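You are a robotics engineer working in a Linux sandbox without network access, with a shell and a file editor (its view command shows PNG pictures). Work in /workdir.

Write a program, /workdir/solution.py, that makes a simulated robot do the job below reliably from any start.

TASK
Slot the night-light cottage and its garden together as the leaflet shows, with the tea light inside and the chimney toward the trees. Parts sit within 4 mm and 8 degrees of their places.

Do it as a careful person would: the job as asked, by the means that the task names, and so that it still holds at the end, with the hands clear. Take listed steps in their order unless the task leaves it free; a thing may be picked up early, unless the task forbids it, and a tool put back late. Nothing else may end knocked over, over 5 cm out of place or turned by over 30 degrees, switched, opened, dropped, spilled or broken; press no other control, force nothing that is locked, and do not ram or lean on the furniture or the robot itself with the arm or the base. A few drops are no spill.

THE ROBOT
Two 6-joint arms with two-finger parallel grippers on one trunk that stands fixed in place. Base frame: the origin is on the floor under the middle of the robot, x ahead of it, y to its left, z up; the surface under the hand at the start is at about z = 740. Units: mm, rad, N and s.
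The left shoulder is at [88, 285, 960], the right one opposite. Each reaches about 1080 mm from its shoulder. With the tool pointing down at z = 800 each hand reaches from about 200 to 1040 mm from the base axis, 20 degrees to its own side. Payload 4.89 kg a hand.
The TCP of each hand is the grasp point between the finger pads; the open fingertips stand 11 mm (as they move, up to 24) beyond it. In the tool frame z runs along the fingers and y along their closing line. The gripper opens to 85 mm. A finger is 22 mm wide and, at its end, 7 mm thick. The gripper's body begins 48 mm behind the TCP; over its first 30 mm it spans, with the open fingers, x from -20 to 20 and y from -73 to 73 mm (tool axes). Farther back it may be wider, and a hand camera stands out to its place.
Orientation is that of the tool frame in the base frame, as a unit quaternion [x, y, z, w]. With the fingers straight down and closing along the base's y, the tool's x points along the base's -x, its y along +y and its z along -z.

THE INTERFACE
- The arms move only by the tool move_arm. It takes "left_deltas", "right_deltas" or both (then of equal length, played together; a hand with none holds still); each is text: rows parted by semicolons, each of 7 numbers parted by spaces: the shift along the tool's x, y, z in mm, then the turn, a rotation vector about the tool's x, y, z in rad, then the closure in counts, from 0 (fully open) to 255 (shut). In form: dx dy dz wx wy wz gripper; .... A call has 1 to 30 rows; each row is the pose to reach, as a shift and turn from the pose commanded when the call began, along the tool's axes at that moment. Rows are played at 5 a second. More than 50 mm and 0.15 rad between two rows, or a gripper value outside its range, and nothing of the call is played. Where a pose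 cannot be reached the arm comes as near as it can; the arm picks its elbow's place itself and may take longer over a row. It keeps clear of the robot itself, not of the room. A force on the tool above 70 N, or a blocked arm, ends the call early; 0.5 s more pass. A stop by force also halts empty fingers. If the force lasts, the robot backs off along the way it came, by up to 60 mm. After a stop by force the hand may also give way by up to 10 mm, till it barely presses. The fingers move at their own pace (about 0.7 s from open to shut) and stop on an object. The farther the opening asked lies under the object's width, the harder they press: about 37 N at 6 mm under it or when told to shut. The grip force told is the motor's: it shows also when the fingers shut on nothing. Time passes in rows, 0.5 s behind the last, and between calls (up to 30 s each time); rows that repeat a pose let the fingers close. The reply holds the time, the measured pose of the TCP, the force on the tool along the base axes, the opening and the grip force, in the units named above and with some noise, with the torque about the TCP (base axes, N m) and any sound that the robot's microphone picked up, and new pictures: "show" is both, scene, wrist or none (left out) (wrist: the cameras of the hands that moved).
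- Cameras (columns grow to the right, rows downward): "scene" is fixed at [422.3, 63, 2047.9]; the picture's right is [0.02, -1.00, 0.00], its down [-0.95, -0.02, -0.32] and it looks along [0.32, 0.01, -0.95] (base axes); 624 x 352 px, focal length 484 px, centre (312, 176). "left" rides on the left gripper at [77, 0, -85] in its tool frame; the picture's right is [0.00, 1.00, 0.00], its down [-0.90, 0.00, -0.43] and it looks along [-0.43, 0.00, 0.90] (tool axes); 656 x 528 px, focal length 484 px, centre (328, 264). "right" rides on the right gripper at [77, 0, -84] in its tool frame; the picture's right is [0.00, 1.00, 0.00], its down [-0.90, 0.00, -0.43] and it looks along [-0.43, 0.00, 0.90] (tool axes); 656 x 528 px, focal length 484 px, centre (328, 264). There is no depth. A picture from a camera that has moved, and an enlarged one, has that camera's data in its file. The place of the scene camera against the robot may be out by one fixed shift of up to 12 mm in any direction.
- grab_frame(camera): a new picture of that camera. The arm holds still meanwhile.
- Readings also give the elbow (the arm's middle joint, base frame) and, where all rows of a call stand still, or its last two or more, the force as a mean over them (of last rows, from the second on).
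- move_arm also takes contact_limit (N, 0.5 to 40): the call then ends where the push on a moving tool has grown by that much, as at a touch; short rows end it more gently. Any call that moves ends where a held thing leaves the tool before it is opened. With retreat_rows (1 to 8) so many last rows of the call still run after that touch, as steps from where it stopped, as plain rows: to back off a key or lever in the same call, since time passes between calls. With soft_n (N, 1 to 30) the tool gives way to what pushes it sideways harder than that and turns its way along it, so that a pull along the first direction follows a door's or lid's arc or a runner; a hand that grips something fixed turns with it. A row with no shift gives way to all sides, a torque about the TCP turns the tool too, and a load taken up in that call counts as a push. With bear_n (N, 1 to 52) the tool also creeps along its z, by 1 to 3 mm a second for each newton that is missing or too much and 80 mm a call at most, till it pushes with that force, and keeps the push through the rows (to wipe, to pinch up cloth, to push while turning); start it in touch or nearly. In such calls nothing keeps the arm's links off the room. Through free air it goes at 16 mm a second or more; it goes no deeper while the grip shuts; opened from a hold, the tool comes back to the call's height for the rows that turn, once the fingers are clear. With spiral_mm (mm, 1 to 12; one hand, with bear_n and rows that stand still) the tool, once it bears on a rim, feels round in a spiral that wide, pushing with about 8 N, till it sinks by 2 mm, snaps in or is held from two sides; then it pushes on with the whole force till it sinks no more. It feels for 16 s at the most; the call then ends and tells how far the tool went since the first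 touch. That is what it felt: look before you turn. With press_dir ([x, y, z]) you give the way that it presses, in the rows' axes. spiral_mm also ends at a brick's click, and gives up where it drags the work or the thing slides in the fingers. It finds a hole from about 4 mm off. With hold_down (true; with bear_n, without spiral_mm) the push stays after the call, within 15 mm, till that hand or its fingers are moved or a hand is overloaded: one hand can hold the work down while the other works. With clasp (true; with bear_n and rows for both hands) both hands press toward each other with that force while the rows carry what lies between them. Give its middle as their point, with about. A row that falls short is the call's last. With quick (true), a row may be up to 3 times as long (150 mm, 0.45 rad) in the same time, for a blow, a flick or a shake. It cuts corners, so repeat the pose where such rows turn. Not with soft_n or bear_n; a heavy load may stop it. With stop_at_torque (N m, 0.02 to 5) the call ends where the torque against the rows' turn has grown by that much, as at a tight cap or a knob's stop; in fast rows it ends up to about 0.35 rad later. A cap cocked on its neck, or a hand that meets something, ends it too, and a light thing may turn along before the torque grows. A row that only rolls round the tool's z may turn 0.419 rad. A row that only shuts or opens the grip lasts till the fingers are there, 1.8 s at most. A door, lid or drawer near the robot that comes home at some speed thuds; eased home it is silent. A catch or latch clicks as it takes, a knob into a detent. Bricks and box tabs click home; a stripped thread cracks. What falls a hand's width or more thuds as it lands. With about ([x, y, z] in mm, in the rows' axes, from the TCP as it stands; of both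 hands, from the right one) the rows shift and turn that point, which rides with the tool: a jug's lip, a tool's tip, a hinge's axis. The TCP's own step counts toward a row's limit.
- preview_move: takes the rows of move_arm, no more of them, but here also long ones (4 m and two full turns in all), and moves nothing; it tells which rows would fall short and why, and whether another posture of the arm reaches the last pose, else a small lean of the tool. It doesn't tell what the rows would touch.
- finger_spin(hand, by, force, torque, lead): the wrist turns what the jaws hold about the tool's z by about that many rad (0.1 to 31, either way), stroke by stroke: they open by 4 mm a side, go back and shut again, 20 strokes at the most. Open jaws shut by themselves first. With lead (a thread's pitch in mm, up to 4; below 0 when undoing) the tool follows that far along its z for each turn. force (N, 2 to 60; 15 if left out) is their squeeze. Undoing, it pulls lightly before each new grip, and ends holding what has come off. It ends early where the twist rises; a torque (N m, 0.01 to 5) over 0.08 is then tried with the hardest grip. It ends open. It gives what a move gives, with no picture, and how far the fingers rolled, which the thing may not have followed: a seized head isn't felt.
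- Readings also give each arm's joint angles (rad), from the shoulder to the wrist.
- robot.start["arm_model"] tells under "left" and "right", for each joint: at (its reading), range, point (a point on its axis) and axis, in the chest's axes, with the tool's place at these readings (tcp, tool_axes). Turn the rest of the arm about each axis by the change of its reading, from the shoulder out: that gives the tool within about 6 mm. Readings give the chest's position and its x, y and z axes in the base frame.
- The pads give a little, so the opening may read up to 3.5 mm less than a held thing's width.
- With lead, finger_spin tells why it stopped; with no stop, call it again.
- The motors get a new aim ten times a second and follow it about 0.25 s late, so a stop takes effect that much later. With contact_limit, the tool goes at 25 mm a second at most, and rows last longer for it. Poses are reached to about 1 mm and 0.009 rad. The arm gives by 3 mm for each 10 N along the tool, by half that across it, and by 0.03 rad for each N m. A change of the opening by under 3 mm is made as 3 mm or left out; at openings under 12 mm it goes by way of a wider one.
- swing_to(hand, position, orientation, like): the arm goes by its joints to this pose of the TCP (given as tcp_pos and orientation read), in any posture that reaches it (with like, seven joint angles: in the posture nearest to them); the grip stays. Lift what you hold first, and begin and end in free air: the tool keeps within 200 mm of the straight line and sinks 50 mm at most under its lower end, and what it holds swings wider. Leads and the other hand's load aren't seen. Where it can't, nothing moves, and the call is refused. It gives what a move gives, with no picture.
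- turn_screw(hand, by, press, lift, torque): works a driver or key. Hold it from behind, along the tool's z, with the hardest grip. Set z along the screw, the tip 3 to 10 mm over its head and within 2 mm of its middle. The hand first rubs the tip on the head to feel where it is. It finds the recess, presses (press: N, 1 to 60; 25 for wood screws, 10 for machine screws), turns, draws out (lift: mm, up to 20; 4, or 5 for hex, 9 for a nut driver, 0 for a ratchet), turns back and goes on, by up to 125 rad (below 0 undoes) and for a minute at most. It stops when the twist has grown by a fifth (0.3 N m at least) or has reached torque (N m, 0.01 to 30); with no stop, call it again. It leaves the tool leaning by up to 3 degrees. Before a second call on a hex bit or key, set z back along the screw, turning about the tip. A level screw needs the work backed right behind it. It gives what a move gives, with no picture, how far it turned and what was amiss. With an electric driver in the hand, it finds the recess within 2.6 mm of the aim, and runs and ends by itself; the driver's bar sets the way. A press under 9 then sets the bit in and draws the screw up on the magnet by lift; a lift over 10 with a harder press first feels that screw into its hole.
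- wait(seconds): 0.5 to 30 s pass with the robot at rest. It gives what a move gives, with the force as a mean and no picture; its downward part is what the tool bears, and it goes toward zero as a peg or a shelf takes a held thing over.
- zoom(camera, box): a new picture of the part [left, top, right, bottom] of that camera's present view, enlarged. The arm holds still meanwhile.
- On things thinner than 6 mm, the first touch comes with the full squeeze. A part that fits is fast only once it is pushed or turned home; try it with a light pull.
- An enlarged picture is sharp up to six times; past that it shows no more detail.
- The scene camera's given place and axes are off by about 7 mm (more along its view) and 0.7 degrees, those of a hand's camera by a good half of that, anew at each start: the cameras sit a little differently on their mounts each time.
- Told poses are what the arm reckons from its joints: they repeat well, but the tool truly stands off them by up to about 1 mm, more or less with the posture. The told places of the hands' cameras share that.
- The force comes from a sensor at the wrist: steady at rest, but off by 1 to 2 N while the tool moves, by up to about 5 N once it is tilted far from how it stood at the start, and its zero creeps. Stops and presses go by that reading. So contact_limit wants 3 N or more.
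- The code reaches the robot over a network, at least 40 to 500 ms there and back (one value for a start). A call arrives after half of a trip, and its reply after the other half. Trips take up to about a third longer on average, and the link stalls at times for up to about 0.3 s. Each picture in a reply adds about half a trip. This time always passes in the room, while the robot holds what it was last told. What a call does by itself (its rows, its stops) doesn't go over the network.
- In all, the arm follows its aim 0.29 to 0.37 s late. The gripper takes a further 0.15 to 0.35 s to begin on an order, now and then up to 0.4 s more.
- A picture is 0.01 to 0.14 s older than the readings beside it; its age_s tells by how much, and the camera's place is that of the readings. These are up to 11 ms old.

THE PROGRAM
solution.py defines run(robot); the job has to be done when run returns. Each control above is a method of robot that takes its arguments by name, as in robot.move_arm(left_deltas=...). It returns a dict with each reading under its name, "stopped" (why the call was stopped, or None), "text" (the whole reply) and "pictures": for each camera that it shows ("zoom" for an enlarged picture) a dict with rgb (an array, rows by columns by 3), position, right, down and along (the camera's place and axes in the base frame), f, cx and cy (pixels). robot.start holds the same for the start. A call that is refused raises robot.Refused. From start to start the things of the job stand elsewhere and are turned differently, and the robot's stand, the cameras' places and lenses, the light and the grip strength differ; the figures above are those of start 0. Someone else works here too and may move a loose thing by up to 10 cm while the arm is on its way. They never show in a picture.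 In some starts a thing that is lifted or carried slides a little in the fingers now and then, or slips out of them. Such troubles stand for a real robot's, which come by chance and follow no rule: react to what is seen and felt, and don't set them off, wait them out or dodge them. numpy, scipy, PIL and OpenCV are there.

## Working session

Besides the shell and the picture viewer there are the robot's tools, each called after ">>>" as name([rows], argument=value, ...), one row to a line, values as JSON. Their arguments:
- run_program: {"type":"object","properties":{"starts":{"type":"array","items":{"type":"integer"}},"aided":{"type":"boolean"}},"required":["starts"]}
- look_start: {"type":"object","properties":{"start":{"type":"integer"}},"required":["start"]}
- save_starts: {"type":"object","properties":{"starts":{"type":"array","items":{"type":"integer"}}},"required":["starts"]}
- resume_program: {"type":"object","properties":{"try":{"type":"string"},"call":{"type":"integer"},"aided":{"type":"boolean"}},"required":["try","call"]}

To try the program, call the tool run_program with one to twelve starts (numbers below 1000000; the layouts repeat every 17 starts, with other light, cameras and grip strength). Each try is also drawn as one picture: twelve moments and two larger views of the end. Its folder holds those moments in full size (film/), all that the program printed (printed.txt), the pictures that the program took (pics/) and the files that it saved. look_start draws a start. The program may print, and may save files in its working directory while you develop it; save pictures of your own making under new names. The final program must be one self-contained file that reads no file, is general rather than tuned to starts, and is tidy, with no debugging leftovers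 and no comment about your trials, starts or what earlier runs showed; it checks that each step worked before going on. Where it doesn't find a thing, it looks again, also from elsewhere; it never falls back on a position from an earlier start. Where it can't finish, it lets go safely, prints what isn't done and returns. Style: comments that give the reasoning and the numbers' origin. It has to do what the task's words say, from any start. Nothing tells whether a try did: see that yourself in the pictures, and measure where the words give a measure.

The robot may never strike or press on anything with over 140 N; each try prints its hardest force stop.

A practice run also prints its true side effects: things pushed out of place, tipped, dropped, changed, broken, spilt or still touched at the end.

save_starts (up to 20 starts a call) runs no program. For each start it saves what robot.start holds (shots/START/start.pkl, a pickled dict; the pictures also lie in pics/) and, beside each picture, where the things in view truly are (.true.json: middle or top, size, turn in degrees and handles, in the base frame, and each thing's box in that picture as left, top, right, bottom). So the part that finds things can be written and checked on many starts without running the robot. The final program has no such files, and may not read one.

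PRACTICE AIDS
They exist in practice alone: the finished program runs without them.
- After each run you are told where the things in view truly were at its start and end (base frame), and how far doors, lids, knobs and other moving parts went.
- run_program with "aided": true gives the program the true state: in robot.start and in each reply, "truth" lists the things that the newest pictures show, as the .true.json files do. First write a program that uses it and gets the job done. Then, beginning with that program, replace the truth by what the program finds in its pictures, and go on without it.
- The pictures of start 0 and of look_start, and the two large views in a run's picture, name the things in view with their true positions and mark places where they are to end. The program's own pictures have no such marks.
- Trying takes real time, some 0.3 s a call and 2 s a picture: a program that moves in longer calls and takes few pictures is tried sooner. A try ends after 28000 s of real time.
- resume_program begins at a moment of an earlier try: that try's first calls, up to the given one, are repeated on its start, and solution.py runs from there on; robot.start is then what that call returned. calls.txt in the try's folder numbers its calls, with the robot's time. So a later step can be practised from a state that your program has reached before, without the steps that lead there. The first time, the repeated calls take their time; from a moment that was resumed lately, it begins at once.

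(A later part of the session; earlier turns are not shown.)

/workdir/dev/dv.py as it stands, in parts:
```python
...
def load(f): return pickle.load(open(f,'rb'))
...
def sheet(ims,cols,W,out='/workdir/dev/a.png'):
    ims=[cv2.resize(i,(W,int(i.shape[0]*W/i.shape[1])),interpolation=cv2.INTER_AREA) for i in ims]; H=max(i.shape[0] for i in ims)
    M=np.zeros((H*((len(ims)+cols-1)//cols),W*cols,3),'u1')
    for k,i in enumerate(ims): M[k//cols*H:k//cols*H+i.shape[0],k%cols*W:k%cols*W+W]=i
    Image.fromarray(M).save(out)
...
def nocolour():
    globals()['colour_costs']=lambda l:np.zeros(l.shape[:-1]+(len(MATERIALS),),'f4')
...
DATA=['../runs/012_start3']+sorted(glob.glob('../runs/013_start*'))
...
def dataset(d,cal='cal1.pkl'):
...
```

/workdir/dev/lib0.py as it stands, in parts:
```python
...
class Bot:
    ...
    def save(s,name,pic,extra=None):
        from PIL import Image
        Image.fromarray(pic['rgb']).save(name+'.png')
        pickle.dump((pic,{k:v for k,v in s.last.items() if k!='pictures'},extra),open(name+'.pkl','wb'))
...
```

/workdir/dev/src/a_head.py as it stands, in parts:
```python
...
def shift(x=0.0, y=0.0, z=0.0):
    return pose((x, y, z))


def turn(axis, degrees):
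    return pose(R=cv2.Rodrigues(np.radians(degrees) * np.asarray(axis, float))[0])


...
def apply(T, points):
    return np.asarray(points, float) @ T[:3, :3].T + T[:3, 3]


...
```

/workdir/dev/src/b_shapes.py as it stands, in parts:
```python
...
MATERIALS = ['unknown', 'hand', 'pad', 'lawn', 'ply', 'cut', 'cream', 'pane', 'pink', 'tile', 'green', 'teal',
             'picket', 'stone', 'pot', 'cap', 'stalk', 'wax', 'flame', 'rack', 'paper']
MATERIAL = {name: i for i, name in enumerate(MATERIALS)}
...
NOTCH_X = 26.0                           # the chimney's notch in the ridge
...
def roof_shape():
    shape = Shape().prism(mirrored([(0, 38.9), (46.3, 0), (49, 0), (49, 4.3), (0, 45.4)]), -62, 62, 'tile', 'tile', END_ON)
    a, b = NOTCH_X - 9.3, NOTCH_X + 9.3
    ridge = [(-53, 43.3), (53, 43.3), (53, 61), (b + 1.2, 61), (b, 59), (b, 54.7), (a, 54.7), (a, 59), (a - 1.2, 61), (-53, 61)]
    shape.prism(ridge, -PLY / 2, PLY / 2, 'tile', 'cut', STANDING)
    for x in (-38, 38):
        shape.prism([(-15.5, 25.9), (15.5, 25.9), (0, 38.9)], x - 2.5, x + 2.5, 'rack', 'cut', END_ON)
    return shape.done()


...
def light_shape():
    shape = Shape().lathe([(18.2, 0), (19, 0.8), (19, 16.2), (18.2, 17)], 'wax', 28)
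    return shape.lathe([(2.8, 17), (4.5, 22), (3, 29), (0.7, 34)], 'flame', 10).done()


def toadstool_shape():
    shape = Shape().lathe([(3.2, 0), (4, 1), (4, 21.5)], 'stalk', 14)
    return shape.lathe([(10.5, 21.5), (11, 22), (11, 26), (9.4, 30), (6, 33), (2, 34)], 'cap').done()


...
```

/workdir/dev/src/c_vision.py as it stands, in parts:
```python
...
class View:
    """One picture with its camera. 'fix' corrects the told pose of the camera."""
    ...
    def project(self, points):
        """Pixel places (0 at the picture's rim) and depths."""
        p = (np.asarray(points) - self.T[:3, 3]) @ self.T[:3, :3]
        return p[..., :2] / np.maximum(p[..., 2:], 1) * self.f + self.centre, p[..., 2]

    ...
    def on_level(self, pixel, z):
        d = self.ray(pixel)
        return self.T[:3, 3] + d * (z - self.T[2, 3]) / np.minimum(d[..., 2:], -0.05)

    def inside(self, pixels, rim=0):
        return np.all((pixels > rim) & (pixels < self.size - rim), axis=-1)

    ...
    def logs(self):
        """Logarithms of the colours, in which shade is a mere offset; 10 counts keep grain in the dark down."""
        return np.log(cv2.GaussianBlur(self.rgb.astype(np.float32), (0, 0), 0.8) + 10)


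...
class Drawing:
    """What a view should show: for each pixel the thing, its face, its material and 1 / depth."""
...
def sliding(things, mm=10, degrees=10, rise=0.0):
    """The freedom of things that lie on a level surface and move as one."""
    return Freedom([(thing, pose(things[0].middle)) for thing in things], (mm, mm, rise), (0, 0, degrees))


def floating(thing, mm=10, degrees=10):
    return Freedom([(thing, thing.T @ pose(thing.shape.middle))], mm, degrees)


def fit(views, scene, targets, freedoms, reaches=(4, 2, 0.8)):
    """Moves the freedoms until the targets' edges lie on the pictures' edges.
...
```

View /workdir/dev/a.png

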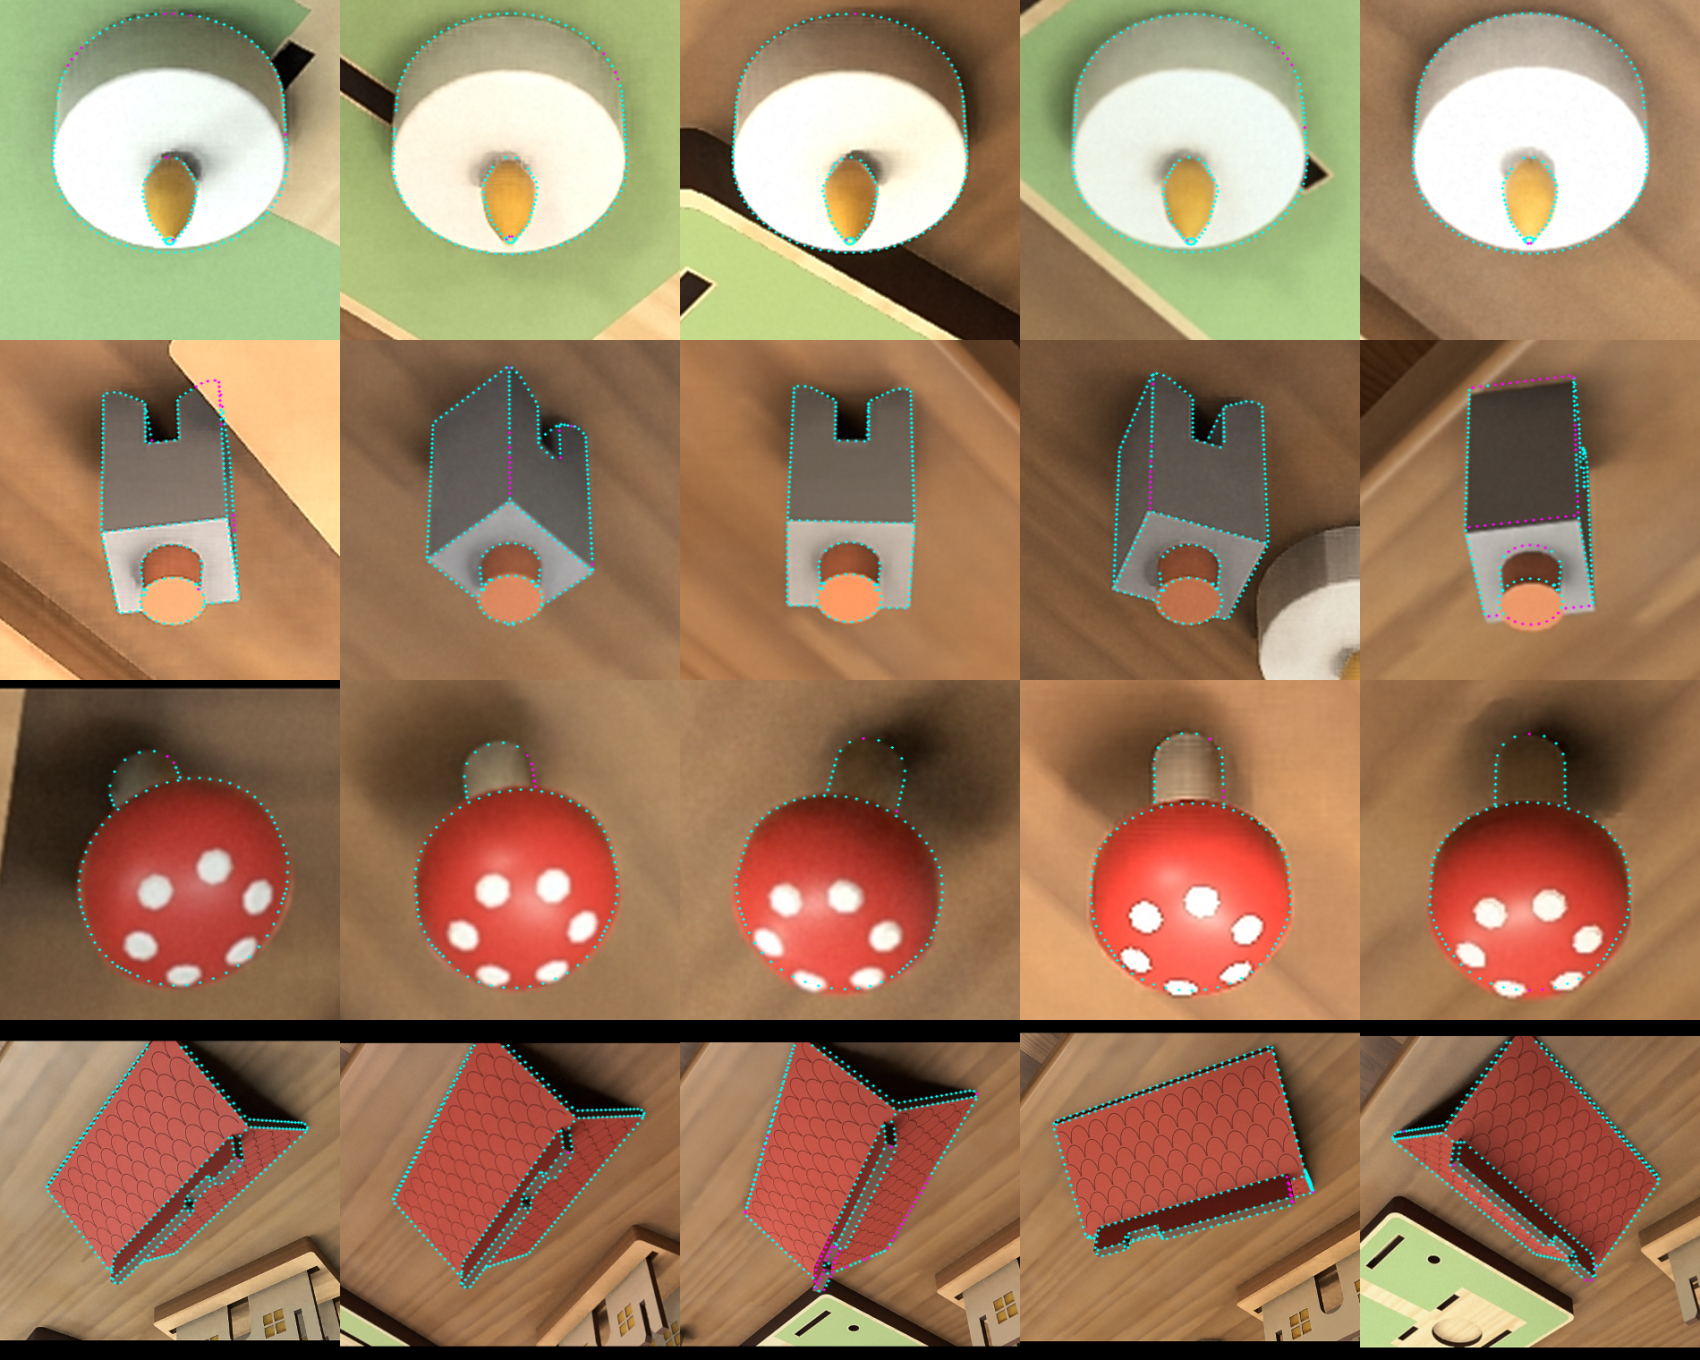

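```bash
cd /workdir/dev; python3 - <<'EOF'
f='src/b_shapes.py'; s=open(f).read()
s=s.replace("[(18.2, 0), (19, 0.8), (19, 16.2), (18.2, 17)]","[(18.4, 0), (19, 0.8), (18.9, 16.6)]").replace("[(2.8, 17),","[(2.8, 16.6),")
s=s.replace("(11, 26), (9.4, 30), (6, 33), (2, 34)]","(11, 26), (9.8, 29.8), (6.6, 32.8), (2, 34.2)]")
s=s.replace("END_ON)\n    a, b = NOTCH_X","END_ON)\n    a, b = NOTCH_X")
open(f,'w').write(s)
EOF
cat > t7.py <<'EOF'
from dv import *
nocolour(); S=[]; world={}
for n,d in enumerate(DATA):
    vs,things=dataset(d); things=[t for t in things if not getattr(t,'tilt',0)]
    sup={}
    for t in things[1:][::-1]:
        V=[v for v in vs if v.inside(v.project(t.middle)[0],10)]; V=sorted(V,key=lambda v:-v.f/v.project(t.middle)[1])[:5]
        fr=floating(t,1.5,2) if t.shape.high[1]<3 else sliding([t],2,2)
        sup[t.kind]=round(fit(V,things,[t],[fr],(1.5,1,.8))[0][0],2)
    print(d[-2:],list(sup.values())); world[d]=[(t.kind,t.T) for t in things]
    rng=np.random.default_rng(0)
    for iv,v in enumerate(vs):
        D=Drawing(v,things); c=D.code.astype('f4'); k=np.ones((5,5),'u1'); ok=cv2.erode(c,k)==cv2.dilate(c,k)
        m=D.materials[D.code]; mm=m.astype('f4'); ok|=(cv2.erode(mm,k)==cv2.dilate(mm,k))&np.isin(m,[MATERIAL[x] for x in('cap','wax','flame','pot','stalk')])
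        yy,xx=np.mgrid[:528,:656]; P=v.on_level(np.dstack([xx,yy])+.5,740); ok&=(m>0)|((P[...,0]>620)&(P[...,0]<980)&(abs(P[...,1])<480))
        nz=np.array([1]+[(D.things[o].T[:3,:3]@D.things[o].shape.normals[f])[2] for o,f in zip(D.owners[1:],D.faces[1:])])[D.code]
        for j in np.unique(m[ok]):
            idx=np.flatnonzero((ok&(m==j)).ravel()); idx=rng.choice(idx,min(len(idx),150),replace=False)
            S.append(np.c_[np.full((len(idx),4),[n,v.hand=='left',iv,j]),nz.ravel()[idx],v.logs.reshape(-1,3)[idx]])
print(list(sup))
np.save('colours.npy',np.vstack(S)); pickle.dump(world,open('world1.pkl','wb'))
EOF
time python3 t7.py; python3 -c "import matplotlib; print(matplotlib.__version__)"
```

```text
t3 [np.float64(0.95), np.float64(0.92), np.float64(0.95), np.float64(0.93), np.float64(0.97), np.float64(0.93), np.float64(0.93), np.float64(0.93), np.float64(0.93), np.float64(0.9), np.float64(0.91), np.float64(0.92), np.float64(0.89)]
17 [np.float64(0.96), np.float64(0.93), np.float64(0.93), np.float64(0.92), np.float64(0.94), np.float64(0.94), np.float64(0.93), np.float64(0.94), np.float64(0.96), np.float64(0.88), np.float64(0.83), np.float64(0.84), np.float64(0.85), np.float64(0.87)]
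18 [np.float64(0.97), np.float64(0.9), np.float64(0.86), np.float64(0.92), np.float64(0.98), np.float64(0.94), np.float64(0.94), np.float64(0.9), np.float64(0.75), np.float64(0.76), np.float64(0.83), np.float64(0.83), np.float64(0.87), np.float64(0.88)]
19 [np.float64(0.95), np.float64(0.91), np.float64(0.73), np.float64(0.85), np.float64(0.93), np.float64(0.87), np.float64(0.91), np.float64(0.89), np.float64(0.85), np.float64(0.85), np.float64(0.87), np.float64(0.84), np.float64(0.87), np.float64(0.77)]
21 [np.float64(0.97), np.float64(0.86), np.float64(0.81), np.float64(0.94), np.float64(0.96), np.float64(0.95), np.float64(0.78), np.float64(0.91), np.float64(0.91), np.float64(0.85), np.float64(0.88), np.float64(0.67), np.float64(0.83), np.float64(0.71)]
22 [np.float64(0.94), np.float64(0.91), np.float64(0.93), np.float64(0.92), np.float64(0.97), np.float64(0.91), np.float64(0.94), np.float64(0.92), np.float64(0.98), np.float64(0.96), np.float64(0.9), np.float64(0.86), np.float64(0.87), np.float64(0.93)]
23 [np.float64(0.94), np.float64(0.86), np.float64(0.84), np.float64(0.91), np.float64(0.94), np.float64(0.94), np.float64(0.89), np.float64(0.94), np.float64(0.39), np.float64(0.87), np.float64(0.88), np.float64(0.9), np.float64(0.83)]
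24 [np.float64(0.95), np.float64(0.94), np.float64(0.92), np.float64(0.81), np.float64(0.91), np.float64(0.89), np.float64(0.88), np.float64(0.95), np.float64(0.96), np.float64(0.94), np.float64(0.88), np.float64(0.9), np.float64(0.92), np.float64(0.98)]
25 [np.float64(0.96), np.float64(0.88), np.float64(0.91), np.float64(0.92), np.float64(0.91), np.float64(0.94), np.float64(0.95), np.float64(0.84), np.float64(0.94), np.float64(0.9), np.float64(0.9), np.float64(0.83), np.float64(0.88)]
['tree rack', 'wall rack', 'toadstool', 'fence', 'teal crown', 'teal stem', 'green crown', 'green stem', 'chimney', 'roof', 'gable', 'window wall', 'door wall']
real	0m38.460s
user	0m37.524s
sys	0m0.505s
Traceback (most recent call last):
  File "<string>", line 1, in <module>
    import matplotlib; print(matplotlib.__version__)
    ^^^^^^^^^^^^^^^^^
ModuleNotFoundError: No module named 'matplotlib'
```

```bash
cd /workdir/dev; cat > t8.py <<'EOF'
from dv import *
S=np.load('colours.npy'); M=np.array([[1/3,1/3,1/3],[1,-1,0],[0,-1,1]]); F=S[:,5:]@M.T; cam=(S[:,0]*2+S[:,1]).astype(int); mat=S[:,3].astype(int); nz=S[:,4]
for name in ('unknown','lawn','ply','rack'):
    j=MATERIAL[name]; A=np.array([np.median(F[(cam==c)&(mat==j)&(nz>.9)],0) for c in range(18)]); print(name,'mean',A.mean(0),'sd',A.std(0))
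    if name=='unknown': T0=A
    else: print('   vs table sd',(A-T0).std(0))
    if name=='lawn': L0=A
    if name=='ply': P0=A; print('   vs lawn sd',(A-L0).std(0))
cast=(T0-T0.mean(0)+L0-L0.mean(0)+P0-P0.mean(0))/3; G=F-cast[cam]
print('per view table L sd',np.std([np.median(G[(cam==c)&(mat==0)&(S[:,2]==i),0]) for c in range(18) for i in range(24) if ((cam==c)&(mat==0)&(S[:,2]==i)).any()]))
for j,name in enumerate(MATERIALS):
    for lab,sel in (('up',nz>.5),('side',nz<=.5)):
        g=G[(mat==j)&sel]
        if len(g)>100: print('%-8s %-4s %6d'%(name,lab,len(g)),np.median(g,0),(np.percentile(g,84,0)-np.percentile(g,16,0))/2)
ims=[]
for (i,lo,hi),(k,lo2,hi2) in (((1,-1,1.4),(2,-1.1,.4)),((1,-1,1.4),(0,2.6,5.9))):
    im=np.full((700,800,3),255,'u1'); idx=np.random.default_rng(0).permutation(len(G))[:90000]
    pal=(np.random.default_rng(3).random((30,3))*220).astype('u1'); x=((G[idx,i]-lo)/(hi-lo)*800).astype(int).clip(0,799); y=(700-(G[idx,k]-lo2)/(hi2-lo2)*700).astype(int).clip(0,699); im[y,x]=pal[mat[idx]]
    for j,name in enumerate(MATERIALS):
        if (mat==j).sum()>100:
            m=np.median(G[mat==j],0); cv2.putText(im,name,(int((m[i]-lo)/(hi-lo)*800)-15,int(700-(m[k]-lo2)/(hi2-lo2)*700)),0,.5,(0,0,0),1)
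    ims.append(im)
sheet(ims,2,800)
EOF
python3 t8.py
```

```text
unknown mean [ 4.78  0.26 -0.32] sd [0.06 0.03 0.03]
lawn mean [ 5.19 -0.11 -0.37] sd [0.06 0.03 0.03]
   vs table sd [0.03 0.   0.01]
ply mean [ 5.35  0.1  -0.25] sd [0.05 0.04 0.03]
   vs table sd [0.03 0.03 0.01]
   vs lawn sd [0.02 0.03 0.01]
rack mean [ 5.07  0.24 -0.35] sd [0.07 0.03 0.03]
   vs table sd [0.02 0.   0.01]
per view table L sd 0.12455375108040836
unknown  up    29550 [ 4.78  0.26 -0.32] [0.21 0.04 0.06]
hand     side  18900 [ 3.7   0.14 -0.16] [0.69 0.1  0.11]
pad      side  20541 [ 3.82  0.13 -0.18] [0.35 0.06 0.07]
lawn     up    23782 [ 5.19 -0.12 -0.37] [0.11 0.01 0.01]
ply      up    22562 [ 5.35  0.11 -0.25] [0.1  0.04 0.03]
cut      up     8006 [ 4.44  0.27 -0.18] [0.2  0.02 0.02]
cut      side  20282 [ 3.88  0.3  -0.24] [0.32 0.07 0.07]
cream    side  14349 [ 4.89  0.14 -0.23] [0.21 0.03 0.02]
pane     side   6124 [ 4.53  0.25 -0.71] [0.23 0.03 0.12]
pink     side  13518 [ 4.67  0.36 -0.08] [0.17 0.03 0.03]
tile     up    10325 [ 4.61  0.78 -0.16] [0.22 0.06 0.03]
tile     side    520 [ 4.03  0.86 -0.23] [0.27 0.29 0.05]
green    side  14639 [ 4.33 -0.24 -0.54] [0.12 0.04 0.02]
teal     side  13568 [ 4.42 -0.52 -0.11] [0.13 0.06 0.01]
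picket   side  11233 [ 5.07  0.11 -0.14] [0.15 0.01 0.01]
stone    up     1283 [ 5.08  0.02 -0.03] [0.14 0.02 0.01]
stone    side   9185 [ 4.47  0.07 -0.09] [0.24 0.04 0.03]
pot      up     3457 [ 5.03  0.42 -0.34] [0.09 0.03 0.02]
pot      side   2439 [ 4.59  0.49 -0.36] [0.24 0.03 0.03]
cap      up     7362 [ 4.89  0.71 -0.1 ] [0.33 0.33 0.06]
cap      side   3025 [ 4.33  1.05 -0.24] [0.24 0.05 0.06]
stalk    side   3959 [ 4.31  0.22 -0.31] [0.35 0.08 0.1 ]
wax      up     9813 [ 5.51  0.   -0.04] [0.06 0.02 0.03]
wax      side   4169 [ 5.05  0.03 -0.16] [0.29 0.07 0.07]
flame    side   6429 [ 5.    0.26 -0.69] [0.15 0.03 0.1 ]
rack     up    22641 [ 5.07  0.24 -0.35] [0.17 0.02 0.02]
rack     side   5859 [ 4.38  0.35 -0.43] [0.21 0.03 0.03]
```

View /workdir/dev/a.png

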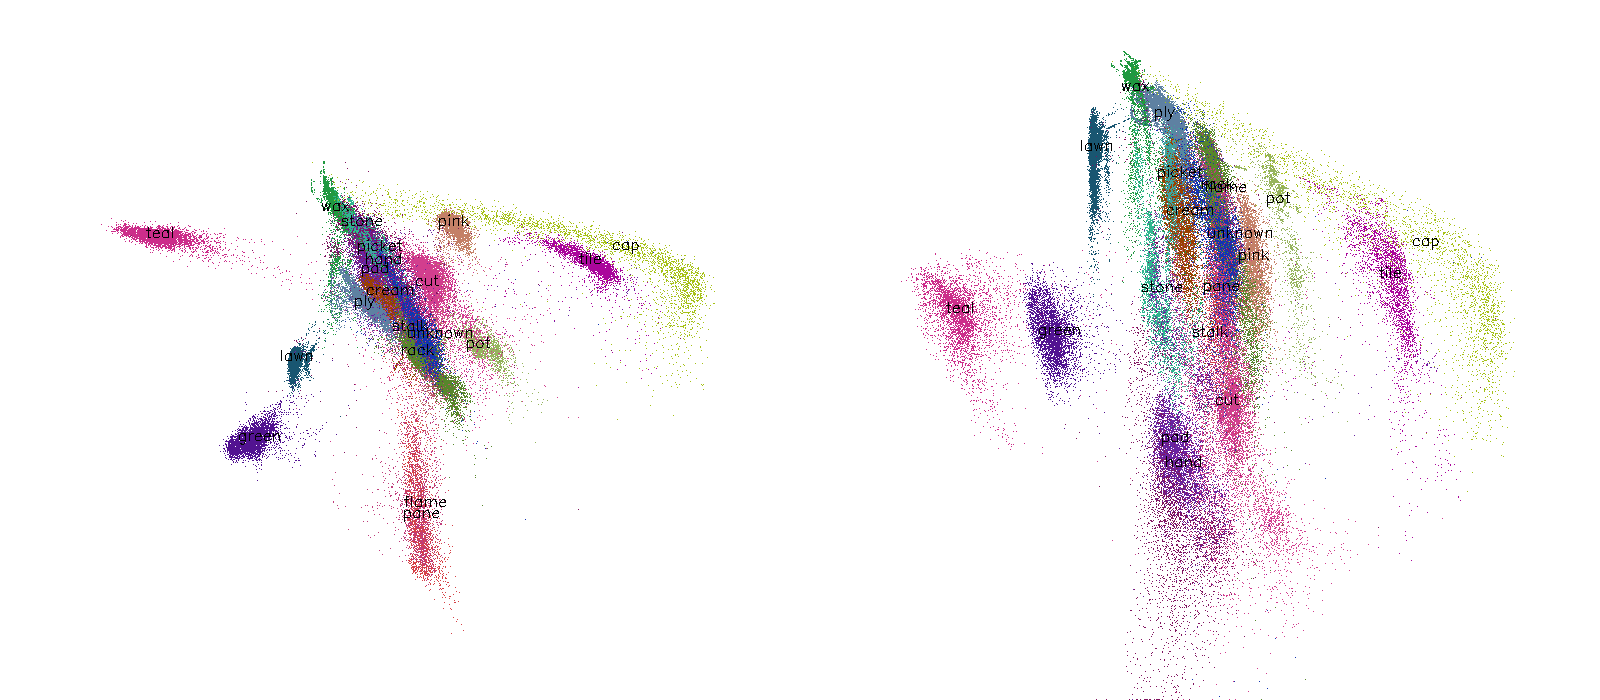

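```bash
cd /workdir/dev; python3 - <<'EOF'
from dv import *
def quad(p):
    im=p['rgb'].astype('f4'); m=((im.min(2)>0.78*im.max(2))&(im.mean(2)>130)).astype('u1')
    cs,_=cv2.findContours(m,cv2.RETR_EXTERNAL,cv2.CHAIN_APPROX_NONE); v=View(p)
    cs=[c for c in cs if v.on_level(c[:,0].mean(0),740)[0]>1000]
    c=cv2.convexHull(max(cs,key=cv2.contourArea)); q=cv2.approxPolyDP(c,6,True)[:,0]+.5
    return v,q
for d in DATA:
    out,truth,sc=load(d+'/data.pkl'); v,q=quad(sc)
    if len(q)==4 and v.inside(q,2).all():
        from scipy.optimize import least_squares
        P=v.on_level(q,742); o=np.argsort(P[:,0]); lo=o[:2][np.argsort(P[o[:2],1])]; hi=o[2:][np.argsort(P[o[2:],1])]; q=q[np.r_[lo,hi]]
        f=lambda x:(v.project(apply(shift(x[0],x[1],742)@turn(Z,x[2])@turn(Y,-x[3]),[[0,-x[4]/2,0],[0,x[4]/2,0],[x[5],-x[4]/2,0],[x[5],x[4]/2,0]]))[0]-q).ravel()
        r=least_squares(f,[1050,0,0,45,420,300]); print(d[-2:],r.x,round(r.cost,1))
vs,things=dataset(DATA[5]); v2,_=dataset(DATA[4])
sheet([vs[i].rgb for i in (1,2,4)]+[v.rgb for v in v2 if v.tag=='survey'][1::4]+[load(DATA[4]+'/data.pkl')[2]['rgb']],3,520)
EOF
```

```text
22 [1020.83   24.41    3.41   61.87  415.44  300.53] 0.2
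```

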